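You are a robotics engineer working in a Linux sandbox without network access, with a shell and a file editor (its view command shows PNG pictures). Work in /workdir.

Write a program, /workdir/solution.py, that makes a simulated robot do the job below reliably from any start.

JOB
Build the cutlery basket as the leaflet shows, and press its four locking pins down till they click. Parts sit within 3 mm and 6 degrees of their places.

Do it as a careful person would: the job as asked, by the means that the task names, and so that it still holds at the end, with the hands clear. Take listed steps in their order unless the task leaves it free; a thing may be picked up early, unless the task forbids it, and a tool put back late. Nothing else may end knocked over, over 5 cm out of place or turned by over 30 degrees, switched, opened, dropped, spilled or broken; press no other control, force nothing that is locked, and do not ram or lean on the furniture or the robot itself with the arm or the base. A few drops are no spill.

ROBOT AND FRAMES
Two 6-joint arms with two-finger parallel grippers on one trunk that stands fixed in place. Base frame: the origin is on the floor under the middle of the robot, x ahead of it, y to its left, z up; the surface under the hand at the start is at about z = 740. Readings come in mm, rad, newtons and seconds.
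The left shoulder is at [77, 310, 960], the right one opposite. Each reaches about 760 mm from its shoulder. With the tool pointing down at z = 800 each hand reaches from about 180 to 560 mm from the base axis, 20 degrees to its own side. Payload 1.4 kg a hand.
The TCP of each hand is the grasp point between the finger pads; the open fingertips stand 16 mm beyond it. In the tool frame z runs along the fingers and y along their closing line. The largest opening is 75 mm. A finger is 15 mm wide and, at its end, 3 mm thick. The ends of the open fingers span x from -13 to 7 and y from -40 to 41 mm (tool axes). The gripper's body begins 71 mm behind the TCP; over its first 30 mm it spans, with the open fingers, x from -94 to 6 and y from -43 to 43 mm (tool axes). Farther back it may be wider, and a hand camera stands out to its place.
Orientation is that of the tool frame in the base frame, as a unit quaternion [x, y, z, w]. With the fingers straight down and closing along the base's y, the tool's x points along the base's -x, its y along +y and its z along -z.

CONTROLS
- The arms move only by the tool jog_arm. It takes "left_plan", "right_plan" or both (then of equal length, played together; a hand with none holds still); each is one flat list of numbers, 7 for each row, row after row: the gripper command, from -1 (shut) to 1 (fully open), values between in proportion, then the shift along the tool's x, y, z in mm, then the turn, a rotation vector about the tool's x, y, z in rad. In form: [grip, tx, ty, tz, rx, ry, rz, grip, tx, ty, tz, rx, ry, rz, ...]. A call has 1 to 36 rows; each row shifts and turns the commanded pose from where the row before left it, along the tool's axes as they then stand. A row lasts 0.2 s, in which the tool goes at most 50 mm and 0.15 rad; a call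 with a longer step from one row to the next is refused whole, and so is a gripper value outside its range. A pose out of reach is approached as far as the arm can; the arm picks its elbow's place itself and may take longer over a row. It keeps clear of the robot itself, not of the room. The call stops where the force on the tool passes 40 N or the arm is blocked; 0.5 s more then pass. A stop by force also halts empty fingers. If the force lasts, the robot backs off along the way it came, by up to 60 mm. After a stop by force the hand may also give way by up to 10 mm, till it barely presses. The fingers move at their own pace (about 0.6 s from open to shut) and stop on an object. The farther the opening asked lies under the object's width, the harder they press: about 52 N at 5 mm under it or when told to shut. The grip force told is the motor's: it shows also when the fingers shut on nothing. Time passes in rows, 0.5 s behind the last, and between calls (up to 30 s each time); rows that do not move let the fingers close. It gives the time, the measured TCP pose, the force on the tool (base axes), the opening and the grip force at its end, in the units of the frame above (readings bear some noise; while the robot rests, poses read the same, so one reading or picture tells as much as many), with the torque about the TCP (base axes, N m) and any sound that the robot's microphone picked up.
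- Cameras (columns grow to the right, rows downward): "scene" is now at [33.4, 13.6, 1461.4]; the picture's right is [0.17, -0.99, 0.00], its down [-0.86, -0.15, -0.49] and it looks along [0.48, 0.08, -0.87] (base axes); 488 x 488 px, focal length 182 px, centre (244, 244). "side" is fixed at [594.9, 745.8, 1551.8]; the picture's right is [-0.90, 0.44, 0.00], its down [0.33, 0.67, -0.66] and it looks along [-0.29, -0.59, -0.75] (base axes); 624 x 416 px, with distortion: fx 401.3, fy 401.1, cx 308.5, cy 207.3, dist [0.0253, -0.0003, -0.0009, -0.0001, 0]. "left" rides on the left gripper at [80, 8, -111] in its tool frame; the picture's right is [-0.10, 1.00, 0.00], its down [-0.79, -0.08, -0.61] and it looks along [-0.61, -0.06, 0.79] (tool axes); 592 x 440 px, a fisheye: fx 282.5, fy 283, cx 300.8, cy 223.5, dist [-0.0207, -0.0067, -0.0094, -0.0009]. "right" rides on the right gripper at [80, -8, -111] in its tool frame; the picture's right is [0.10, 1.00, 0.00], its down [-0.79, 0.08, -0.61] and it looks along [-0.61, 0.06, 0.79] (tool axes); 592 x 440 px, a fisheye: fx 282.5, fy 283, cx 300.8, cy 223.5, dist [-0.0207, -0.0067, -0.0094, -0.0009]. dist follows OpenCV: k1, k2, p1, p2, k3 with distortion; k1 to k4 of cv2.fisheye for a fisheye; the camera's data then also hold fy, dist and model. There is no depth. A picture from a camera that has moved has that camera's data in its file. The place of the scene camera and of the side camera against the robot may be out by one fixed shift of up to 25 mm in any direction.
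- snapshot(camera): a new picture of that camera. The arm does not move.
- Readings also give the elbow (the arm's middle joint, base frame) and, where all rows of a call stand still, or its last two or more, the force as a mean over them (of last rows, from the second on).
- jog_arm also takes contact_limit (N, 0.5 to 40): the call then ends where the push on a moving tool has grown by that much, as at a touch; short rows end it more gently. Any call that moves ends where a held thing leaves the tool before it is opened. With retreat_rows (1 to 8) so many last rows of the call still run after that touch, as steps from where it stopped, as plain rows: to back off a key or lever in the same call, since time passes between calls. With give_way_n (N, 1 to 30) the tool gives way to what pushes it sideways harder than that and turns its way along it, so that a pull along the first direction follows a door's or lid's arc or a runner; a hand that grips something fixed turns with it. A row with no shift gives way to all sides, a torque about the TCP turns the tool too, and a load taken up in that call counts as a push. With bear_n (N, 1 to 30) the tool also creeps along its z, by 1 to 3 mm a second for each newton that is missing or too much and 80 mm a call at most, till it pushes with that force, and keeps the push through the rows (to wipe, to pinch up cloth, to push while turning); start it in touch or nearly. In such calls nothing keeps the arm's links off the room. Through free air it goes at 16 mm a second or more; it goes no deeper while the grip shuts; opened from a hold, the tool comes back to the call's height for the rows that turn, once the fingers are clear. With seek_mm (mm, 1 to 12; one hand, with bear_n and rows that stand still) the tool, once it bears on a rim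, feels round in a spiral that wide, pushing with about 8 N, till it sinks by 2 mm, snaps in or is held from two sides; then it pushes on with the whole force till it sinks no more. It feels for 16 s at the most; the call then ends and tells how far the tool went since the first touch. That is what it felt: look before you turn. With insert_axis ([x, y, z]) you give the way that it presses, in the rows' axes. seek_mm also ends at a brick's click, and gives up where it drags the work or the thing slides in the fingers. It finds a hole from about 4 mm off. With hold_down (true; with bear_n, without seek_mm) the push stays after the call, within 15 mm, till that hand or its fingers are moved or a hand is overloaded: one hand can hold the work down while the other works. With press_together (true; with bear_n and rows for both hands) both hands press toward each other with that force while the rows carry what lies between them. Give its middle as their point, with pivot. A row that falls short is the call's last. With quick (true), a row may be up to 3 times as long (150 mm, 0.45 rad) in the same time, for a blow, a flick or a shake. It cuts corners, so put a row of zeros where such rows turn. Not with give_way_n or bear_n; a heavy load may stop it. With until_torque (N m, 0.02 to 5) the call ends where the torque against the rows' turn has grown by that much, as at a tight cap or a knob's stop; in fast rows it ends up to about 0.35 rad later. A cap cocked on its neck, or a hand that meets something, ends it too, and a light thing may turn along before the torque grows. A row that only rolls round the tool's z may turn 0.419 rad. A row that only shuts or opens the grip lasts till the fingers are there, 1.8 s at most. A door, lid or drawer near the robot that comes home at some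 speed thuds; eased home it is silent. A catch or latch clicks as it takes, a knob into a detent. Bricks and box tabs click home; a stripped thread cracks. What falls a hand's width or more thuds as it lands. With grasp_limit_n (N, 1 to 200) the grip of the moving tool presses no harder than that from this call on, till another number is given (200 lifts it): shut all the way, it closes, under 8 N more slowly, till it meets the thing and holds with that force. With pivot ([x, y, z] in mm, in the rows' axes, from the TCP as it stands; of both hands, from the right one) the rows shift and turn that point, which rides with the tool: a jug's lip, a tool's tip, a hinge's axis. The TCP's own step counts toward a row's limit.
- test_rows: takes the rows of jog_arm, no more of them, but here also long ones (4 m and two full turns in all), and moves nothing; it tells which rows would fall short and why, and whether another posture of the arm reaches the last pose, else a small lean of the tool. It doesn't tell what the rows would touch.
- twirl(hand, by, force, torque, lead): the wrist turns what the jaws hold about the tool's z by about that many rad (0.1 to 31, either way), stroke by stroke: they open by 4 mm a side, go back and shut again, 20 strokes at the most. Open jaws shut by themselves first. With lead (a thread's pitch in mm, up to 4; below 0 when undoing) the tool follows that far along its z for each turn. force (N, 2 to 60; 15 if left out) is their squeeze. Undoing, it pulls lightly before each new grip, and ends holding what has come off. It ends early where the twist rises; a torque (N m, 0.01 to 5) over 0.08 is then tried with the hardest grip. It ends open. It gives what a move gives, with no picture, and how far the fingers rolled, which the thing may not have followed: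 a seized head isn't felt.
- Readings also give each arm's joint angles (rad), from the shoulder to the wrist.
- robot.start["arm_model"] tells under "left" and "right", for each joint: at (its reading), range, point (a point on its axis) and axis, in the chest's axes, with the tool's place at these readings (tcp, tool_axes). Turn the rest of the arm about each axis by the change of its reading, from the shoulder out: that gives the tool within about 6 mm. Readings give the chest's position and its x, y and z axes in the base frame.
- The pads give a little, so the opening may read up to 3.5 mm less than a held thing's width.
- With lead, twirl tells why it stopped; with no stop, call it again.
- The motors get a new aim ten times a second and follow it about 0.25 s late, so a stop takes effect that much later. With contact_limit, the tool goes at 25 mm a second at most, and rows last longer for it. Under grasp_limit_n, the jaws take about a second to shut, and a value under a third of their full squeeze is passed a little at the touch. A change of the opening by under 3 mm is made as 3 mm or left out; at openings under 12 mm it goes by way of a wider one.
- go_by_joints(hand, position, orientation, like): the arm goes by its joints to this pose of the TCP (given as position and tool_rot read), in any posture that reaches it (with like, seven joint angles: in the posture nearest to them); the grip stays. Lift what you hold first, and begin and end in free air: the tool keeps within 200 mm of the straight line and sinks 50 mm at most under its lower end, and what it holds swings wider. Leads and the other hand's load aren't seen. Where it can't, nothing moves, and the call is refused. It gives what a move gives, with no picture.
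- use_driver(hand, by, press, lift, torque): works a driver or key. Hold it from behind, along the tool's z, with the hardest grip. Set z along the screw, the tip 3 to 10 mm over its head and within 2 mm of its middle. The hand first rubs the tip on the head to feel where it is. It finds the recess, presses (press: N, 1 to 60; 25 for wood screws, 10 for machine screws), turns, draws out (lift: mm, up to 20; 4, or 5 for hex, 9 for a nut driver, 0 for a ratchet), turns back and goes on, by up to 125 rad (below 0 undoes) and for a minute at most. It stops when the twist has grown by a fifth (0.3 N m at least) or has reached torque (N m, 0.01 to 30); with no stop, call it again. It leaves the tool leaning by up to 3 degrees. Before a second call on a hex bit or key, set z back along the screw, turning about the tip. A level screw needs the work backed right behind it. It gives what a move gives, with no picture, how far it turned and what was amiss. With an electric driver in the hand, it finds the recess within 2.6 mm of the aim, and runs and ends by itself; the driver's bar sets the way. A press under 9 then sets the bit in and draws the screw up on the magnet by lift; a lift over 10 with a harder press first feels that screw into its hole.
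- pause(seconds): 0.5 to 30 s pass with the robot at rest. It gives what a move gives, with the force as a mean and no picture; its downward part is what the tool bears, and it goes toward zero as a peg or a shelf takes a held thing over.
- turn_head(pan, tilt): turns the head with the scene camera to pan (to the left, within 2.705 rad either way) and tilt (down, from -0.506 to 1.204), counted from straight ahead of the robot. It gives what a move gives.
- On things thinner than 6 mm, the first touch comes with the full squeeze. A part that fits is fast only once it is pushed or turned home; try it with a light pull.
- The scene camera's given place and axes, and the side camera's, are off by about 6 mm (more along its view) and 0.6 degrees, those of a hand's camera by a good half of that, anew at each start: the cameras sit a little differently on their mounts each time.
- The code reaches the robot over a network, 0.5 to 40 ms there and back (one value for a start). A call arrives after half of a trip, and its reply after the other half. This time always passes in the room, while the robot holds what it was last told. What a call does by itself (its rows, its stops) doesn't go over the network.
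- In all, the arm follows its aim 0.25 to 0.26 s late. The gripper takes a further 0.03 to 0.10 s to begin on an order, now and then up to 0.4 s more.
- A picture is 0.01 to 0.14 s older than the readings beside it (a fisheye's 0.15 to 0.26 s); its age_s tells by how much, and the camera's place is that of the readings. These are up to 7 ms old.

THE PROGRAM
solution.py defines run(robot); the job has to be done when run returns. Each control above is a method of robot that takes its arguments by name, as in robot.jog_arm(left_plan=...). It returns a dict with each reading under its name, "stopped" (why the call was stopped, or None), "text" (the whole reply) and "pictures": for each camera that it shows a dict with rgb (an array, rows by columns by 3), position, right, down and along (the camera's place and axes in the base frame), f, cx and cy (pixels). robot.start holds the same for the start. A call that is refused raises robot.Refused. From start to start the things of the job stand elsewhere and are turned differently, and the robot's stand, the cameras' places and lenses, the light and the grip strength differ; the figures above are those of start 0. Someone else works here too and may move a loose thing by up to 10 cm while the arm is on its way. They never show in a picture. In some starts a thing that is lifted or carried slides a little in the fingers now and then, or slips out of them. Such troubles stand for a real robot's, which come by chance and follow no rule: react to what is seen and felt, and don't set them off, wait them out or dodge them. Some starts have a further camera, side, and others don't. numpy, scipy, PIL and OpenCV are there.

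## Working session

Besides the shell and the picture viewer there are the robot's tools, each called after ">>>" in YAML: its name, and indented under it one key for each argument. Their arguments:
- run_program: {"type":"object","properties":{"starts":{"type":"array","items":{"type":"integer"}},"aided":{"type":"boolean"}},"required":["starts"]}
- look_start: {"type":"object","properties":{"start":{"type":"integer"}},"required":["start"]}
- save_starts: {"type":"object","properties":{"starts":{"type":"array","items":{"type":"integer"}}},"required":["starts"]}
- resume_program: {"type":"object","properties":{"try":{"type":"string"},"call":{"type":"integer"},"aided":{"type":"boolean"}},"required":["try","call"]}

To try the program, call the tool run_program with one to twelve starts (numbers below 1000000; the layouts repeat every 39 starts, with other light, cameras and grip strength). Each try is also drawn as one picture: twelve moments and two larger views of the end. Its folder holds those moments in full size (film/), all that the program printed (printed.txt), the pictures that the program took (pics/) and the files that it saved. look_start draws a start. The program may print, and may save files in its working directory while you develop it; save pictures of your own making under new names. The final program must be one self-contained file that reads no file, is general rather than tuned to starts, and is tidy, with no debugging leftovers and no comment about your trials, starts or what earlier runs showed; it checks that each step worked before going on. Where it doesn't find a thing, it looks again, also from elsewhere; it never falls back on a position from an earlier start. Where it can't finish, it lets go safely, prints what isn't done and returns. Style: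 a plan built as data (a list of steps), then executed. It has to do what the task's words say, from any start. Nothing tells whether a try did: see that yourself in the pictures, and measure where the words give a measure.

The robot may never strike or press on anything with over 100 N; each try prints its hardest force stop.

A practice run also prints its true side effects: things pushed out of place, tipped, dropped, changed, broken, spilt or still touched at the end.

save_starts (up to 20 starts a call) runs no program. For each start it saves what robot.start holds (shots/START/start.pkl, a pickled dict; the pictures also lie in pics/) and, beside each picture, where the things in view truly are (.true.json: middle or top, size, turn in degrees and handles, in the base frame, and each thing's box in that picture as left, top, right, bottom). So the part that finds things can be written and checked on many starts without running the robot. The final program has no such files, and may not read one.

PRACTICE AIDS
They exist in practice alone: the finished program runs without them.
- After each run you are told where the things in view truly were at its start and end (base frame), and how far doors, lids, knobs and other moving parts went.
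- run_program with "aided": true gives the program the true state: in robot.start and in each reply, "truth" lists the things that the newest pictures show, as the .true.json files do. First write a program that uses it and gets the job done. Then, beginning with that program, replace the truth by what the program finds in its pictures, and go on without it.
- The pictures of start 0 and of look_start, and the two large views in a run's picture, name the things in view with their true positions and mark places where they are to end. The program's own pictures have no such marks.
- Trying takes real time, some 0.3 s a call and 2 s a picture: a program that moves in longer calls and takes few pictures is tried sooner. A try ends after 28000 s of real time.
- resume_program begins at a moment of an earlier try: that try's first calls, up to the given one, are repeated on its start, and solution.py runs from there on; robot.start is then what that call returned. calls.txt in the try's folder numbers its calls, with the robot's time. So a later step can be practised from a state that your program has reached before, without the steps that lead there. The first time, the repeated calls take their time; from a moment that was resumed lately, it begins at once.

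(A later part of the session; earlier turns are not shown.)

```bash
cd /workdir; wc -l src/*.py dev/log.py; cat src/j_job.py
```

```text
   198 src/a_base.py
   273 src/b_models.py
   200 src/c_view.py
   260 src/d_world.py
   250 src/e_find.py
   138 src/f_arm.py
   112 src/g_plan.py
   169 src/h_grips.py
   258 src/i_work.py
   298 src/j_job.py
    97 dev/log.py
  2253 total
# ---------------------------------------------------------------- the job

LOOKS = {"right": [(330, -350), (500, -350), (500, -50), (350, -50)], "left": [(330, 300), (500, 300), (450, 100)]}
PIN_PROUD = 10.0
PRESS_FORCES = (9, 14, 19, 24, 30)


def slab(top):
    """Stands for whatever may lie on the table unseen."""
    shape = Shape(DARK)
    shape.solid((0, -900, 700), (1200, 900, top))
    return shape, np.eye(4)


class Job(Worker):
    """The steps of the job.  Each does only what is still missing, so it can be tried again."""

    def __init__(self, robot):
        super().__init__(robot)
        self.dice, self.setbacks, self.views = np.random.default_rng(0), 0, []
        self.basket = self.rail_tray = None

    def scan(self, arm, targets, distance, unseen, **wishes):
        """Pictures of places on the table; after a setback they are taken from elsewhere."""
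        self.park(self.other(arm))
        self.world.fixtures += unseen
        try:
            astray = self.dice.normal(size=(len(targets), 2)) * 25 * min(self.setbacks, 2)
            views = [self.look_at(arm, (*target, TABLE + 20), distance, **wishes) for target in targets + astray]
        finally:
            del self.world.fixtures[1:]
        return [view for view in views if view]

    def survey(self):
        world = self.world
        world.things.clear()
        unseen = [slab(850)] + [(SHAPES["leaflet"], at(530, y, TABLE) @ turned(LEAFLET_LEAN * Y)) for y in (-200, 200)]
        for arm in self.arms:
            arm.reset_aim()
        self.views = [view for arm in self.arms for view in self.scan(arm, LOOKS[arm.side], 330, unseen)]
        for kind in GUESSES:
            thing = world.add(kind, np.eye(4), np.ones(6))
            if discover(world, self.views, thing) < FOUND:
                raise Trouble(f"the {kind} isn't found")
            if kind == "long divider":
                tray = self.add_tray("divider tray", thing, -CLIP_ROWS[1], doubts(1.5, 0.1, 0.0003, 0.01))
                for y in np.delete(CLIP_ROWS, 1):
                    world.add("long divider" if y < 0 else "short divider", tray.pose @ at(0, y, TRAY_FLOOR),
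                              doubts(1.5, 0.3, 0.02, 0.01), tray)
            if kind == "rail":
                self.rail_tray = tray = self.add_tray("rail tray", thing, 0, doubts(2, 0.1, 0.0003, 0.02))
                for x in RACK_HOLES:
                    world.add("pin", tray.pose @ at(x, PIN_RACK_Y, 8), doubts(0.7, 0.5, 0.03, 0.001), tray)
            for view in self.views:
                world.see(view, world.things[world.things.index(thing):])
        self.basket = world.of("basket")[0]

    def add_tray(self, kind, part, y, sigmas):
        tray = self.world.add(kind, part.pose @ at(0, y, -TRAY_FLOOR), sigmas, part)
        part.base, tray.base = tray, None
        return tray

    def known(self):
        return [(thing.shape, thing.pose) for thing in self.world.things if not thing.lost] + self.world.fixtures

    def count_posts(self):
        """Finds the posts: those in the rack, then those that lie or stand about."""
        world, unseen = self.world, [slab(822)]
        views = self.scan(self.right, apply(self.rail_tray.pose, [(-50, 60, 0), (70, 60, 0)])[:, :2], 250, unseen)
        for seat in self.free(self.rack_seats(), "post"):
            score, pose = try_post(views + self.views[:4], seat.pose, Solids(self.known()))
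            if score > 0.48 and norm(pose[:3, 3] - seat.pose[:3, 3]) < 5:
                world.add("post", seat.pose, doubts(0.7, 0.3, 0.01, 0.001), self.rail_tray)
        for view in views:
            world.see(view, world.of("post"))
        self.search_posts(self.rail_tray.place[:2] + (25, 50), views)

    def search_posts(self, middle, views):
        """Looks for the missing posts round a place, and looks again where it is in doubt."""
        world, unseen = self.world, [slab(822)]
        reach = np.array([215, 170]) + 60 * min(self.setbacks, 2)
        targets = middle + reach * [(-0.7, -0.45), (-0.7, 0.6), (0, 0.6), (0.65, 0.6), (0.65, -0.45)]
        for bar, steepness in ((0.75, 90), (0.68, 65), (0.55, 90)):
            if len(world.of("post")) == 4:
                return
            views = views + self.scan(self.right, targets, 250, unseen, steepness=steepness * DEG)
            found = find_posts(views, middle - reach, middle + reach, self.known())[:5 - len(world.of("post"))]
            for score, pose in found[:4 - len(world.of("post"))]:
                if score > bar:
                    world.add("post", pose, doubts(2, 2.5, 0.05, 0.001))
            targets = np.array([pose[:2, 3] for score, pose in found if score <= bar] or [middle])
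        if len(world.of("post")) < 4:
            raise Trouble("a post isn't found")

    def rack_seats(self):
        return [Seat(self.rail_tray, at(x, POST_RACK_Y, POST_RACK_HIGH + SHOULDER_AT), SPIGOT, 7) for x in RACK_HOLES]

    def ramp_seats(self):
        """A post leans on the rail with its foot against the rack; from there it can be taken more nearly along its axis."""
        return [Seat(self.rail_tray, at(x, 80, 25.5) @ turned(-64 * DEG * X)) for x in RACK_HOLES]

    def seats(self, kind):
        """The basket's seats for a kind of part, those farthest from the robot first."""
        basket, top = self.basket, BASKET_HIGH + 2 * SHOULDER_AT
        return sorted({
            "long divider": [Seat(basket, at(0, y, FLOOR), BASKET_HIGH - FLOOR, 9) for y in LONG_SLOTS],
            "short divider": [Seat(basket, at(x, 0, FLOOR, np.pi / 2), BASKET_HIGH - FLOOR, 9) for x in SHORT_SLOTS],
            "post": [Seat(basket, at(*corner, BASKET_HIGH + SHOULDER_AT), SPIGOT, 7) for corner in CORNERS],
            "rail": [Seat(basket, at(z=top), SPIGOT, 7)],
            "pin": [Seat(basket, at(*corner, top + RAIL_HIGH + HEAD_HIGH - PIN_LONG + PIN_PROUD),
                         PIN_LONG - HEAD_HIGH - PIN_PROUD - 1.5, 8, PIN_PROUD) for corner in CORNERS],
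        }[kind], key=lambda seat: -seat.pose[0, 3])

    def free(self, seats, kind):
        return [seat for seat in seats if not any(map(seat.holds, self.world.of(kind)))]

    def spare(self, seats, kind):
        return [thing for thing in self.world.of(kind) if not any(seat.holds(thing) for seat in seats)]

    def lean_post(self, posts):
        """Leans one of some posts on the rail, where that helps; tells whether it could."""
        ramps = self.ramp_seats()
        posts = [post for post in posts if min(norm(post.place - ramp.pose[:3, 3]) for ramp in ramps) > 12]
        ramps = [ramp for ramp in ramps if all(norm(post.place - ramp.pose[:3, 3]) > 32 for post in self.world.of("post"))]
        return self.transfer(posts, ramps)

    def gather_posts(self, count):
        """Stands loose posts in the rack till it holds so many, or none of them can be taken yet."""
        rack = self.rack_seats()
        for _ in range(6):
            loose = self.spare(rack, "post")
            if len(loose) <= 4 - count or not (self.transfer(loose, self.free(rack, "post")) or self.lean_post(loose)):
                return

    def building_sites(self):
        """Places for the basket, the handiest first; None stands for where it is."""
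        basket = self.basket
        front = min(apply(tray.pose, np.insert(combos((-1, 1), (-1, 1)) * TRAY_HALF, 2, 0, axis=1))[:, 0].min()
                    for tray in self.world.of("rail tray", "divider tray"))
        sites = np.array([at(x, y, TABLE, yaw) for x, y, yaw in combos(
            np.arange(320, 560, 15), basket.place[1] + np.arange(-75, 76, 15), np.arange(-60, 120, 15) * DEG)])
        rim = apply(sites, basket.shape.edges[np.isclose(basket.shape.edges[:, 2], 0.7), :3][::2] + 6 * Z)
        sites, rim = (each[rim[..., 0].min(1) > max(front - 10, 225)] for each in (sites, rim))
        sites = sites[self.world.solids([*self.arms, basket]).distance(rim).min(1) > 12]
        sites = np.vstack([[basket.pose], sites[np.argsort(sites[:, 0, 3])][:250]])
        turns = wrap(np.arctan2(sites[:, 1, 0], sites[:, 0, 0]) - yaw_of(basket.pose), np.pi)
        costs = 1.0 + norm(sites[:, :3, 3] - basket.place) / 200 + abs(turns)
        costs[0] = -1.0
        for kind in ("long divider", "short divider", "rail", "pin"):
            way, starts = HANDLING[kind], np.array([thing.pose for thing in self.world.of(kind)])
            picks = [way.costs + reach_costs(arm, way, starts, way.lift).max(0) for arm in self.arms]
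            for seat in self.seats(kind):
                costs += np.min([(pick + reach_costs(arm, way, sites @ seat.offset, seat.depth + HOVER)).min(1)
                                 for arm, pick in zip(self.arms, picks)], 0)
        return [sites[i] if i else None for i in np.argsort(costs)[:8]]

    def bring_basket(self):
        for site in self.building_sites():
            if site is None or self.transfer([self.basket], [Seat(None, site)]):
                return

    def install(self, kind, count):
        """Fits parts of a kind till the basket holds so many."""
        seats = self.seats(kind)
        for _ in range(3):
            free, spare = self.free(seats, kind), self.spare(seats, kind)
            if len(seats) - len(free) >= count:
                return self.settle(kind) if kind != "pin" else None
            if not (self.transfer(spare, free[:1]) or self.transfer(spare, free[1:]) or kind == "post" and self.lean_post(spare)):
                raise Trouble(f"no hand can take a {kind} to its seat")
        raise Trouble(f"the {kind} doesn't stay in its seat")

    def seated(self, kind):
        return [(thing, seat) for seat in self.seats(kind) for thing in self.world.of(kind) if seat.holds(thing)]

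    def settle(self, kind):
        """Presses down what stands too high."""
        for thing, seat in self.seated(kind):
            for _ in range(4):
                heights = seat.misfit(thing)[:, 2]
                if heights.max() < 2.5:
                    break
                self.press(thing, HANDLING[kind].spots[heights.argmax()], heights.max(), PRESS_FORCES[:2 + self.setbacks])
            else:
                raise Trouble(f"the {kind} doesn't go right down")

    def lock_pins(self, count):
        """Presses pins down till so many have clicked."""
        for pin, seat in self.seated("pin")[:count]:
            if not pin.locked:
                snapped = self.press(pin, PIN_LONG * Z, max(seat.misfit(pin)[0, 2], 0), PRESS_FORCES)
                pin.locked = snapped or (pin.fit.used and seat.misfit(pin)[0, 2] < 1 and self.setbacks > 0)
                if not pin.locked:
                    raise Trouble("a pin hasn't clicked")

    def inspect(self):
        """Looks at the finished basket from both sides."""
        for arm in self.arms:
            self.park(self.other(arm))
            self.look_at(arm, self.basket.place + 100 * Z, 280, steepness=65 * DEG)
        for kind in ("long divider", "short divider", "post", "rail", "pin"):
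            if self.free(self.seats(kind), kind):
                raise Trouble(f"a {kind} is out of its seat")
            self.settle(kind)

    def withdraw(self):
        for arm in self.arms:
            self.park(arm)

    def find_again(self, thing):
        """Looks for a lost thing where it has been, and then round about."""
        world, place = self.world, thing.place
        arm = self.left if place[1] > 60 else self.right
        places = [place[:2]] + [seat.pose[:2, 3] for seat in thing.haunts if norm(seat.pose[:2, 3] - place[:2]) > 80]
        views = [view for steepness in (90, 55) for view in self.scan(arm, np.array(places), 260, [slab(822)], steepness=steepness * DEG)]
        for seat in thing.haunts:
            world.put(thing, seat.pose, doubts(3, 3, 0.03, 0.02), seat.base)
            fits = []
            for view in views:
                view.hand.recall(view)
                fits.append(world.match_thing(view, thing, least=1))
            if sum(fit.points * fit.support for fit in fits) > 0.55 * (20 + sum(fit.points for fit in fits)):
                thing.lost = False
                for view in views:
                    world.see(view, [thing])
                return
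        if thing.kind == "post":
            world.things.remove(thing)
            self.search_posts(place[:2], views)
        elif thing.kind in ("basket", "rail") and discover(world, views, thing) > FOUND:
            thing.lost = False
        else:
            raise Trouble(f"the {thing.kind} is lost")

    def recover(self):
        """Frees the arms, finds what is lost, and fits or puts back what a hand still holds."""
        for arm in self.arms:
            for thing in self.held(arm):
                if not self.pinches(arm, thing):
                    self.world.hand_over(thing, None, np.zeros(6))
                    thing.lost = True
            if not self.held(arm):
                arm.grip(max(arm.gap, 32))
            if clearance(arm, arm.joints, arm.gap, self.obstacles(arm), self.cargo(arm)) < 12:
                arm.rise(40)
        for thing in [thing for thing in self.world.things if thing.lost]:
            self.find_again(thing)
        if self.errand and self.errand.thing.hand:
            self.deliver(self.errand.seat if self.setbacks < 3 else self.errand.thing.haunts[0])

    def attempt(self, step, *arguments):
        """Tries a step till it has worked; tells whether it has."""
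        for self.setbacks in range(7):
            try:
                if self.setbacks:
                    self.recover()
                step(self, *arguments)
                return True
            except (Trouble, self.robot.Refused) as trouble:
                print(f"Setback: {trouble}")
        return False

    def give_up(self):
        """Lowers what a hand still holds till it rests, lets go and withdraws."""
        for arm in self.arms:
            for thing in self.held(arm):
                for _ in range(60):
                    goal = moved(arm.tool(), -8 * Z)
                    arm.slide(goal)
                    if norm(arm.miss(goal, FINGERTIP)) > 5:
                        break
                self.world.hand_over(thing, None, np.zeros(6))
                arm.grip(40)
                arm.rise(50)
        self.withdraw()


PARTS = (("long divider", 2), ("short divider", 3), ("post", 4), ("rail", 1), ("pin", 4))
PLAN = [
    ("find the basket, the trays and their parts", Job.survey),
    ("find the posts", Job.count_posts),
    *((f"have {count} of the posts in their rack", Job.gather_posts, count) for count in range(1, 5)),
    ("bring the basket within reach", Job.bring_basket),
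    *((f"fit {kind} {count} of {total}", Job.install, kind, count) for kind, total in PARTS for count in range(1, total + 1)),
    *((f"press pin {count} of 4 till it clicks", Job.lock_pins, count) for count in range(1, 5)),
    ("check the basket", Job.inspect),
    ("take the hands away", Job.withdraw),
]


def run(robot):
    job = Job(robot)
    for done, (_, *step) in enumerate(PLAN):
        if not job.attempt(*step):
            print("Not done: " + "; ".join(text for text, *_ in PLAN[done:]))
            job.attempt(Job.give_up)
            return
    print("The basket is built and its four pins are locked.")
```

```bash
cd /workdir; cat src/i_work.py
```

```text
# ---------------------------------------------------------------- looking, taking and fitting

PARKED = np.array([-0.75, 0, 1.55, 1.3, 1.57, 0])
DODGES = [(0, 0), (0, 0), (1.3, 0), (-0.7, 1.1), (-0.7, -1.1), (1.1, 1.9), (-2.2, 0), (1.1, -1.9)]
FINGERTIP = np.array([PAD_X, 0, 15.5])
SLIDE_DOUBT = np.array([1.0, 0.05, 1.0, 0.002, 0.018, 0.002])


class Worker:
    """The skills of the two arms."""

    def __init__(self, robot):
        self.robot, self.world = robot, World()
        self.right, self.left = self.arms = [Arm(robot, side, self.world) for side in ("right", "left")]
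        self.errand = None

    def other(self, arm):
        return self.left if arm is self.right else self.right

    def held(self, arm):
        return [thing for thing in self.world.things if thing.hand is arm]

    def cargo(self, arm):
        return [(thing.shape, thing.own_pose) for thing in self.held(arm)]

    def obstacles(self, arm):
        return self.world.solids([arm, *self.held(arm)])

    def travel(self, arm, joints):
        if abs(joints - arm.joints).max() > 0.06:
            arm.glide(way_to(arm, joints, self.obstacles(arm), self.cargo(arm)))

    def park(self, arm):
        self.travel(arm, PARKED)

    def slacken(self, thing, amount):
        """The held thing may have slid in the fingers."""
        self.world.loosen(thing, amount * SLIDE_DOUBT, thing.hand.tool() @ at(PAD_X, 0, 6))

    def look(self, arm):
        """Takes a picture and fits all that it shows, the held thing last."""
        view = self.world.view_of(arm, self.robot.snapshot(camera=arm.side)["pictures"][arm.side])
        self.world.see(view, [thing for thing in self.world.things if not thing.hand and not thing.lost])
        for thing in self.held(self.right) + self.held(self.left):
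            self.world.see(view, [thing])
            if thing.fit.points > 15 and thing.fit.support < 0.5:
                self.slacken(thing, 4)
                self.world.see(view, [thing])
        return view

    def look_at(self, arm, target, distance, **wishes):
        """A picture of a place, or None if the arm can't take one."""
        joints = vantage(arm, np.array(target, float), self.obstacles(arm), self.cargo(arm), distance, **wishes)
        if joints is None:
            return None
        self.travel(arm, joints)
        return self.look(arm)

    def watch(self, arm, target):
        """Has the other hand's camera look at the work from the side; gives that arm in a list if it can."""
        own = unit((target - arm.camera()[:3, 3]) * [1, 1, 0])
        lower = Solids([(shape, moved(pose, -drop * Z)) for shape, pose in arm.parts() for drop in (-35, 10, 60)])
        try:
            seen = self.look_at(self.other(arm), target, 230, steepness=40 * DEG, keep_off=lower,
                                wish=lambda sights: 2 * dot(sights, own) ** 2)
        except Trouble:
            seen = None
        return [self.other(arm)] if seen else []

    @staticmethod
    def expect(thing):
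        """The last picture must have shown the thing."""
        if thing and not thing.fit.used:
            thing.lost, thing.haunts = True, [Seat(None, thing.pose)]
            raise Trouble(f"the {thing.kind} isn't where it was")

    @staticmethod
    def pinches(arm, thing):
        width = HANDLING[thing.kind].width
        return arm.gap == 0 and max(width - 4.5, 1.5) < arm.opening < width + 3

    def hover(self, arm, goal, points, slack):
        """Comes to rest at a pose that depends on what is seen there, till the arm gets it right."""
        for _ in range(4):
            arm.run_in(goal(), points)
            tracked = norm(arm.miss(goal(), points) * [1, 1, 0.4]).max() < slack
            self.look(arm)
            if tracked and norm(arm.miss(goal(), points)).max() < 3 * slack:
                break

    def take(self, errand):
        arm, thing, way, tips = errand.arm, errand.thing, HANDLING[errand.thing.kind], FINGERTIP[None]

        def goal(height=22):
            return raised(thing.pose @ errand.grip, height)

        self.world.turn_over(thing, errand.turn)
        self.park(self.other(arm))
        arm.gap = errand.gap
        self.travel(arm, arm.joints_for(goal(HOVER + 15))[0])
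        self.world.loosen(thing, doubts(0.3, 0.1, 0.002, 0.003) if thing.base else doubts(2, 1, 0.02 * (thing.kind == "post"), 0.01))
        self.look(arm)
        self.expect(thing)
        thing.misses.append(goal(0))
        self.hover(arm, goal, tips, np.clip((errand.gap - way.width) / 7, 0.9, 1.8))
        arm.run_in(goal(), tips, 22)
        if norm(arm.miss(goal(0), tips)).max() > 5:
            raise Trouble(f"the fingers don't get round the {thing.kind}")
        arm.grip(0)
        if not self.pinches(arm, thing):
            raise Trouble(f"the fingers have missed the {thing.kind}")
        source = inverse(thing.base.pose) @ thing.pose if thing.base else thing.pose
        thing.haunts, self.errand = [Seat(thing.base, source, min(way.lift, 55) - 20, 7), errand.seat], errand
        thing.misses.pop()
        self.world.hand_over(thing, arm, np.zeros(6))
        self.centre(thing, errand.grip)
        self.lift(arm, thing, way.lift)

    def centre(self, thing, grip):
        """The pads have set the thing straight between them."""
        pose, flat = thing.own_pose, HANDLING[thing.kind].flat
        axis = pose[:3, :3] @ (grip[:3, 1] if flat else Z)
        turn = np.cross(axis, Y if flat else unit(axis * [1, 0, 1]))
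        pivot = at(*apply(pose @ grip, (PAD_X, 0, 6)))
        pose = moved(pivot @ turned(turn) @ inverse(pivot) @ pose, -pivot[1, 3] * Y)
        self.world.regrip(thing, pose, adjoint(inverse(pose) @ pivot) * [1.0, 0.3, 0.7, 0.012, 0.025, 0.012])

    def lift(self, arm, thing, height):
        """Goes up, and a little aside where something overhangs."""
        shifts = np.array([(0, 0, 0), (8, 0, 0), (16, 0, 0), (-8, 0, 0), (0, 8, 0), (0, -8, 0)])
        heights = np.append(np.linspace(5, 35, 7), np.linspace(36, height, 6))[:, None]
        paths, _ = arm.joints_for(moved(arm.tool(), heights * Z + np.clip(heights / 20 - 0.75, 0, 1) * shifts[:, None]))
        gaps = clearance(arm, paths[:, 6:], arm.opening, self.obstacles(arm), self.cargo(arm)).min(1)
        arm.glide(paths[(np.minimum(gaps, 12) - 0.1 * norm(shifts)).argmax()], 20)

    def carry(self, arm, thing, seat, gap):
        """Brings the held thing over a seat; gives the turn in which it will sit there."""
        way = HANDLING[thing.kind]
        turn, _ = Stances(arm, seat.pose, way.upright_turns, inverse(thing.own_pose)[None], [gap], seat.depth + HOVER,
                          self.world.solids([*self.arms, thing])).best(0)
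        if turn is None:
            raise Trouble(f"the {arm.side} arm can't reach the seat of the {thing.kind}")
        turn = way.upright_turns[turn]
        self.travel(arm, arm.joints_for(moved(seat.pose @ turn @ inverse(thing.own_pose), (seat.depth + HOVER) * Z))[0])
        if not self.pinches(arm, thing):
            raise Trouble(f"the {thing.kind} has slipped out")
        self.slacken(thing, 1.5)
        self.look(arm)
        self.expect(seat.base)
        return turn

    def set_down(self, arm, thing, seat, gap):
        """Puts the held basket down on the table, without much care for its place."""
        turn = self.carry(arm, thing, Seat(None, seat.pose), gap)
        arm.slide(moved(seat.pose @ turn @ self.errand.grip, -3 * Z), 8)
        landed = at(*thing.place[:2], TABLE, yaw_of(thing.pose))
        arm.grip(gap)
        self.world.put(thing, landed, doubts(5, 0.2, 0.0005, 0.03))
        arm.rise(HOVER + 15)
        self.look(arm)
        self.expect(thing)

    def fit_in(self, arm, thing, seat, gap):
        """Slides the held thing into a seat, trying a little to each side where it meets the rim."""
        way, turn = HANDLING[thing.kind], self.carry(arm, thing, seat, gap)

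        def goal(height, dodge=(0, 0)):
            return moved(seat.pose @ turn @ inverse(thing.own_pose), (*dodge, height))

        def points():
            return apply(thing.own_pose, way.points)

        watchers = []
        for attempt, dodge in enumerate(DODGES):
            self.hover(arm, lambda: goal(seat.depth + 6, dodge), points(), 0.9)
            if seat.catch and not watchers and (attempt or self.world.doubt(thing, seat.base, way.points)[:2].max() > 0.7):
                watchers = self.watch(arm, apply(goal(seat.depth), points()).mean(0) + 10 * Z)
            arm.run_in(goal(seat.depth + 1, dodge), points(), 1 + seat.catch)
            arm.push(3, points().mean(0))
            self.slacken(thing, 0.5)
            if seat.base:
                self.world.loosen(seat.base, doubts(0.3, 0.05, 0.0003, 0.002))
            for eye in [arm] + watchers:
                self.look(eye)
            if -arm.miss(goal(seat.depth - seat.catch), points())[:, 2].min() < 2.5 or not seat.catch:
                break
            arm.rise(20)
            self.slacken(thing, 1.5)
            for eye in watchers:
                self.look(eye)
        else:
            raise Trouble(f"the {thing.kind} won't go in")
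        if seat.catch:
            arm.push(way.force if seat.proud else 3, points().mean(0), rests=0)
            arm.slide(goal(-1), 10)
            arm.push(way.force, points().mean(0))
        arm.push(0, points().mean(0))
        self.world.hand_over(thing, None, doubts(0.7, 1.5, 0.015, 0.005) * (1 if seat.catch else 3), seat.base)
        arm.grip(gap)
        arm.rise(HOVER)
        for eye in watchers + [arm]:
            self.look(eye)

    def deliver(self, seat):
        errand = self.errand
        (self.set_down if errand.thing.kind == "basket" else self.fit_in)(errand.arm, errand.thing, seat, errand.gap)

    def transfer(self, things, seats):
        """Takes one of the things to one of the seats; tells whether a hand can do that."""
        errand = best_errand(self.world, things, seats) if things and seats else None
        if errand:
            self.take(errand)
            self.deliver(errand.seat)
        return bool(errand)

    def press(self, thing, spot, travel, forces):
        """Presses a thing down with the shut fingertips, harder and harder till it snaps; tells whether it did."""
        grips = np.array([pinch(0 * Z, tilt * DEG, FINGERTIP[2]) @ at(z=-abs(tilt) / 6) for tilt in (0, -12, 12, -24, 24, -36, 36)])
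        options = []
        for arm in self.arms:
            stances = Stances(arm, at(*apply(thing.pose, spot)), spins(12), grips, [0] * len(grips), HOVER,
                              self.world.solids([*self.arms, thing]))
            for grip in range(len(grips)):
                turn, cost = stances.best(grip)
                options.append((cost + 0.4 * grip, arm, stances.poses[grip, turn or 0]))
        cost, arm, pose = min(options, key=lambda option: option[0])
        if cost == np.inf:
            raise Trouble(f"no hand can press on the {thing.kind}")
        stance = moved(pose, -apply(thing.pose, spot))

        def goal(height):
            return moved(stance, apply(thing.pose, spot) + height * Z)

        self.park(self.other(arm))
        arm.gap = 40
        self.travel(arm, arm.joints_for(goal(HOVER))[0])
        self.look(arm)
        arm.grip(0)
        for _ in range(3):
            arm.run_in(goal(8), FINGERTIP[None])
            if norm(arm.miss(goal(8), FINGERTIP)) < 2:
                break
        arm.run_in(goal(2), FINGERTIP[None], 3)
        arm.heard = ""
        arm.push(forces[0], FINGERTIP, rests=0)
        arm.slide(goal(-travel), 4)
        for force in forces[1:]:
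            if "snap" not in arm.heard:
                arm.push(force, FINGERTIP)
        sunk = np.clip(arm.miss(goal(0), FINGERTIP)[2], 0, travel)
        self.world.displace(thing, moved(thing.pose, -sunk * Z), doubts(0.4, 2, 0.005, 0.003))
        arm.push(0, FINGERTIP, rests=0)
        arm.rise(HOVER)
        arm.grip(40)
        self.look(arm)
        return "snap" in arm.heard
```

```bash
cd /workdir; cat src/h_grips.py; cat dev/log.py
```

```text
# ---------------------------------------------------------------- grips and seats

PAD_X, HOVER = -3.0, 35.0


def pinch(point, tilt, reach, yaw=0.0):
    """The tool's pose with the pads round a point, which lies so far beyond the TCP."""
    return at(*point, yaw) @ turned(tilt * Y) @ DOWN @ at(-PAD_X, 0, -reach)


def spins(count):
    return np.array([at(yaw=yaw) for yaw in np.arange(count) * 2 * np.pi / count])


class Handling:
    """How a kind of thing is held and fitted.

    grips: tool poses in its frame, each with a cost and with the opening for coming and going.
    turns: the turns that leave it looking the same.  width: what the pads hold.  lift: how far it
    comes straight up.  points: what has to meet its seat.  spots: where to press to bring each of
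    those down.  force: the push that seats it."""

    def __init__(self, grips, turns, width, lift, points, spots, force):
        self.grips, self.costs, self.gaps = (np.array(column) for column in zip(*grips))
        self.turns, self.upright_turns, self.flat = turns, turns[turns[:, 2, 2] > 0], len(turns) == 2
        self.points, self.spots = np.array(points, float), np.array(spots, float)
        self.width, self.lift, self.force = width, lift, force


def divider_handling(half):
    grips = [(pinch((x, 0, DIVIDER_HIGH - 12), tilt * DEG, 6), (x / 60) ** 2 + (tilt / 28) ** 2, 24)
             for x in np.arange(-96, 97, 12) if abs(x) < half - 28 for tilt in range(-45, 46, 15)]
    return Handling(grips, spins(2), DIVIDER_THICK, 45, [(-half, 0, 0), (half, 0, 0)],
                    [(30 - half, 0, DIVIDER_HIGH), (half - 30, 0, DIVIDER_HIGH)], 6)


def frame_handling(wall, height, reach, longs, shorts, gap, lift):
    """Basket and rail are held by a long or a short wall, as near to its middle as can be."""
    x, y = BASKET_HALF - wall / 2
    places = [((u, sign * y, height), 0, u) for u in longs for sign in (-1, 1)]
    places += [((sign * x, u, height), np.pi / 2, np.hypot(u, 45)) for u in shorts for sign in (-1, 1)]
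    grips = [(pinch(place, tilt * DEG, reach, yaw) @ at(z=-abs(tilt) / 9), (off / 50) ** 2 + (tilt / 28) ** 2, gap)
             for place, yaw, off in places for tilt in range(-45, 46, 15)]
    return Handling(grips, spins(2), wall, lift, np.insert(CORNERS, 2, 0, axis=1),
                    np.insert(np.sign(CORNERS) * (100, y), 2, RAIL_HIGH, axis=1), 6)


def post_handling():
    grips = [(pinch((0, 0, z), tilt * DEG, reach), (tilt / 35) ** 2 + (reach / 9) ** 2 + abs(z - 10) / 20 + 12 / (gap - 24), gap)
             for tilt in (0, -15, 15, -30, 30, -40, 40, -50, 50, -60, 60, -70, 70, -80, 80, -90, 90)
             for z in (0, 10, 16) for reach in (2, 8, 12) for gap in (28, 32, 42)]
    return Handling(grips, np.vstack([spins(24), spins(24) @ turned(np.pi * X)]), 2 * POST_RADIUS, 40,
                    [-POST_LONG / 2 * Z], [POST_LONG / 2 * Z], 8)


def pin_handling():
    grips = [(pinch((0, 0, PIN_LONG - 8), tilt * DEG, 6), (tilt / 35) ** 2, 40) for tilt in range(-70, 71, 10)]
    return Handling(grips, spins(24), 2 * HEAD_RADIUS, 55, [0 * Z], [PIN_LONG * Z], 8)


HANDLING = {
    "long divider": divider_handling(133),
    "short divider": divider_handling(98),
    "post": post_handling(),
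    "rail": frame_handling(RAIL_BAR, 7, 11, range(-80, 81, 20), range(-40, 41, 20), 32, 120),
    "pin": pin_handling(),
    "basket": frame_handling(RIBBED_WALL, BASKET_HIGH - 16, 4, (-34, 34), (0,), 36, 40),
}


@dataclass
class Seat:
    """Where the fingers leave a thing: its pose on another thing or, with none, in the base frame.

    It slides in by depth and is caught after catch of that; then it still stands proud by so much."""
    base: Thing
    offset: np.ndarray
    depth: float = 0.0
    catch: float = 0.0
    proud: float = 0.0

    @property
    def pose(self):
        return self.base.pose @ self.offset if self.base else self.offset

    def misfit(self, thing):
        """How far each of a thing's points lies from its final place."""
        way, local = HANDLING[thing.kind], inverse(self.pose) @ thing.pose
        poses = way.turns @ local if way.flat else local @ way.turns
        offsets = apply(poses, way.points) - way.points + self.proud * Z
        return offsets[norm(offsets).max(-1).argmin()]

    def holds(self, thing):
        """Whether the thing is in the seat, if not all the way."""
        misfit = self.misfit(thing)
        return not thing.hand and norm(misfit[:, :2]).max() < 5 and -8 < misfit[:, 2].min() < max(self.depth - 4, 8)


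class Stances:
    """The ways for an arm to have a thing at a pose, and to come down on it from a height.

    costs holds one value for each grip and turn."""

    def __init__(self, arm, pose, turns, grips, gaps, height, solids, shunned=()):
        self.arm, self.gaps, self.solids, self.known = arm, np.array(gaps), solids.near(pose[:3, 3], 480), {}
        self.poses = pose @ turns @ grips[:, None]
        extremes = gripper_balls(arm.side, 0)[-32:]
        hopeful = (apply(self.poses, extremes[:, :3])[..., 2] - extremes[:, 3]).min(-1) > TABLE
        hopeful[hopeful] = solve_joints(arm.side, self.poses[hopeful])[1] > -0.05
        hopeful &= abs(self.poses[..., 2, 1]) < 0.6
        self.joints, self.costs = np.zeros(hopeful.shape + (3, 6)), np.full(hopeful.shape, np.inf)
        if hopeful.any():
            joints, margins = arm.joints_for(raised(self.poses[hopeful][:, None], np.array([0, 22, height])))
            self.joints[hopeful] = joints
            self.costs[hopeful] = np.where(margins.min(-1) > LEAST_MARGIN, awkwardness(joints, margins).mean(-1), np.inf)
        self.costs += 8 * self.poses[..., 2, 1] ** 2
        for tool in shunned:
            self.costs += 4 * np.exp(-5 * ((self.poses - tool)[..., :3, :3] ** 2).sum((-1, -2)))

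    def best(self, grip):
        """The best turn for a grip, and its cost; a light brush against something is dear but allowed."""
        def tightness(index):
            gap = clearance(self.arm, self.joints[grip][index], self.gaps[grip], self.solids).min(-1)
            return np.where(gap > -3.6, 3 / np.clip(gap, 0.8, 12) + 5 * np.maximum(0.8 - gap, 0), np.inf)
        if grip not in self.known:
            index, cost = cheapest(self.costs[grip], tightness, batch=8)
            self.known[grip] = (index[0] if index else None), cost
        return self.known[grip]


@dataclass
class Errand:
    """An arm takes a thing, turned so, with a grip and an opening, to a seat."""
    cost: float
    arm: Arm
    thing: Thing
    turn: np.ndarray
    grip: np.ndarray
    gap: float
    seat: Seat


def best_errand(world, things, seats, limit=np.inf):
    """The easiest way to get one of some things of a kind to one of the seats, or None."""
    way, best = HANDLING[things[0].kind], None
    for arm, thing in itertools.product(world.hands, things):
        picks = Stances(arm, thing.pose, way.turns, way.grips, way.gaps, max(way.lift, HOVER + 15),
                        world.solids(world.hands), thing.misses)
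        for seat in seats if picks.costs.min() < limit else ():
            places = Stances(arm, seat.pose, way.upright_turns, way.grips, way.gaps, seat.depth + HOVER,
                             world.solids([*world.hands, thing]))
            bounds = way.costs + picks.costs.min(1) + places.costs.min(1)
            for grip in np.argsort(bounds):
                if bounds[grip] >= limit:
                    break
                turn, cost = picks.best(grip)
                if way.costs[grip] + cost + places.costs[grip].min() < limit:
                    cost += way.costs[grip] + places.best(grip)[1]
                    if cost < limit:
                        best, limit = Errand(cost, arm, thing, way.turns[turn], way.grips[grip], way.gaps[grip], seat), cost
    return best


def reach_costs(arm, way, poses, height):
    """For each of some poses of a thing and each grip, the cost of the easiest turn; obstacles are left out."""
    tools = poses[:, None, None] @ way.turns[::1 if way.flat else 2] @ way.grips[:, None]
    return np.max([awkwardness(*solve_joints(arm.side, moved(tools, z * Z))) for z in (0, height)], 0).min(-1)




# ---- dev logging
import pickle,time,traceback,sys
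np.set_printoptions(precision=1,suppress=True,linewidth=220)
_F=open('log.txt','w',buffering=1); _S={'t':0,'n':0,'call':0}
def log(*a): print(f"[{_S['t']:.0f}|{_S['call']}]",*a,file=_F)
def _draw(view,w,gamma=.7):
    im=(255*(np.clip(view.rgb[...,::-1],0,255)/255)**gamma).astype('u1').copy()
    for t in w.things:
        if t.fit is None or not t.fit.points or t.lost: continue
        px=view.outline(t.shape,t.pose,w.solids([t,view.hand]),view.free)[0]
        col=(0,255,0) if t.fit.used else (255,0,255)
        for p in px: im[int(p[1]+.5),int(p[0]+.5)]=col
    return im
def _wrap(cls,name,after=None,before=None):
    f=getattr(cls,name)
    def g(s,*a,**k):
        if before: before(s,*a,**k)
        r=f(s,*a,**k)
        if after: after(s,r,*a,**k)
        return r
    setattr(cls,name,g)
class Spy:
    def __init__(s,r): s.r=r; s.start=r.start; s.Refused=r.Refused
    def __getattr__(s,n):
        def f(**k):
            _S['call']+=1
            r=getattr(s.r,n)(**k); _S['t']=r.get('t',_S['t']); _S['truth']=r.get('truth',_S.get('truth'))
            if n!='snapshot':
                for l in r['text'].split('\n'):
                    if l.strip() and not l.startswith(('t:','left_','right_','chest','head pan','left joints allow','right joints allow')) and (l not in _S.setdefault('seen',set()) or 'heard' in l or 'stop' in l):
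                        _S['seen'].add(l); log('  TEXT',l[:200])
            else:
                for t in r.get('truth') or []:
                    o=_S.setdefault('tr',{}).setdefault(t['name'],[]); c=np.array(t['centre'])
                    if ('tray' in t['name'] or 'basket' in t['name']) and o and norm(o[-1]-c)>2.5: log('  TRUEMOVE',t['name'],o[-1],c)
                    if not o or norm(o[-1]-c)>2.5: o.append(c)
            return r
        return f
def _tag(t): return t.kind.split()[0][:2]+('T' if 'tray' in t.kind else '')
def _look(s,v,arm):
    _S['n']+=1; cv2.imwrite(f"v{_S['n']:03d}.jpg",_draw(v,s.world),[1,88])
    log(f"  v{_S['n']} {arm.side[0]}",' '.join(f"{_tag(t)}{'*' if t.hand else ''}:{t.fit.points}/{t.fit.support:.2f}{'' if t.fit.used else '!'}"+(f"({norm(t.fit.step[:3]):.1f})" if t.fit.used and norm(t.fit.step[:3])>1 else '') for t in s.world.things if t.fit and (t is _S.get('thing') or t.fit.points>20 and (t.kind=='basket' or not t.fit.used or norm(t.fit.step[:3])>1.5))),_S.get('focus',str)())
_wrap(Worker,'look',_look)
def _run(A,r,goal,points,beyond=0):
    m=A.miss(raised(goal,-beyond),points); log('  run',beyond,m[0],m[-1] if len(m)>1 else '')
_wrap(Arm,'run_in',_run)
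_wrap(Arm,'push',lambda A,r,f,p,**k: log('  push',f,apply(A.tool(),p),'F',np.array(A.reply[A.side+'_contact_force'])))
_wrap(Arm,'grip',lambda A,r,g: log('  grip',g,round(A.opening,1)))
def _true(s,t):
    tr=_S.get('truth') or []; ref=s.basket if norm(t.place-s.basket.place)<230 and t is not s.basket else s.rail_tray
    b=[x for x in tr if x['name'].endswith(ref.kind)]; c=[x for x in tr if x['name'].endswith(t.kind)]
    if not b or not c: return ''
    mid={'post':0,'pin':49,'rail':7,'basket':35}.get(t.kind,38); est=apply(t.pose,mid*Z)-apply(ref.pose,(35 if ref is s.basket else 22)*Z)
    c=min(c,key=lambda x:norm(np.array(x['centre'])-b[0]['centre']-est))
    return f"t-e {np.array(c['centre'])-b[0]['centre']-est} tilt {c['tilt']}"
def _take(s,e):
    T=e.thing.pose@e.turn@e.grip; log('TAKE',e.thing.kind,e.arm.side,f'cost {e.cost:.1f} at',e.thing.place,'tool z',T[:3,2].round(2).tolist(),'phi',round(np.degrees(np.arctan2(-e.grip[0,2],-e.grip[2,2]))),'grip',e.grip[:3,3],e.gap,'q',e.arm.joints_for(T)[0])
    _S['thing']=e.thing; _S['focus']=lambda:_true(s,e.thing)
_wrap(Worker,'take',None,_take)
def _focus(s,t,seat):
    def focus():
        p=seat.misfit(t)
        return f"rel {p[0]}{p[-1] if len(p)>1 else ''} sd {s.world.doubt(t,seat.base,HANDLING[t.kind].points)} {('in '+str(t.own_pose[:3,3])) if t.hand else ''} {_true(s,t)}" if abs(p[:,:2]).max()<30 else ''
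    _S['thing']=t; _S['focus']=focus
def _fit(s,arm,t,seat,gap):
    log('FIT',t.kind,'seat',seat.pose[:3,3],seat.base and seat.base.kind); _focus(s,t,seat)
_wrap(Worker,'fit_in',None,_fit)
def _press(s,t,spot,travel,f):
    log('PRESS',t.kind,apply(t.pose,spot),round(travel,1)); _focus(s,t,[b for a,b in s.seated(t.kind) if a is t][0])
_wrap(Worker,'press',None,_press)
_wrap(Job,'find_again',lambda s,r,t: log('FOUND',t.kind,t.place),lambda s,t: log('SEEK',t.kind,t.place))
_wrap(Job,'search_posts',lambda s,r,*a: log('POSTS',[(p.place.round().tolist(),round(np.degrees(np.arccos(abs(p.pose[2,2]))))) for p in s.world.of('post')]))
def _logged(name,show):
    f=globals()[name]
    def g(*a,**k):
        r=f(*a,**k); show(r,*a); return r
    globals()[name]=g
_logged('find_posts',lambda r,*a: log('  posts',[(round(x,2),p[:3,3].round().tolist()) for x,p in r[:5]]))
_logged('discover',lambda r,w,v,t: log('  discover',t.kind,round(r,2),t.place))
_try=try_post
def try_post(views,guess,others):
    r=_try(views,guess,others)
    if sys._getframe(1).f_code.co_name=='count_posts': log('  rack',round(r[0],2),r[1][:3,3]-guess[:3,3])
    return r
_print=print
def print(*a,**k):
    if not k: log('PRINT',*a)
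    _print(*a,**k)
_run_plan=run
def run(robot):
    t0=time.time()
    try: _run_plan(Spy(robot))
    except Exception as e:
        log(traceback.format_exc()); print(repr(e))
    print(_S['t'],_S['n'],round(time.time()-t0))
```

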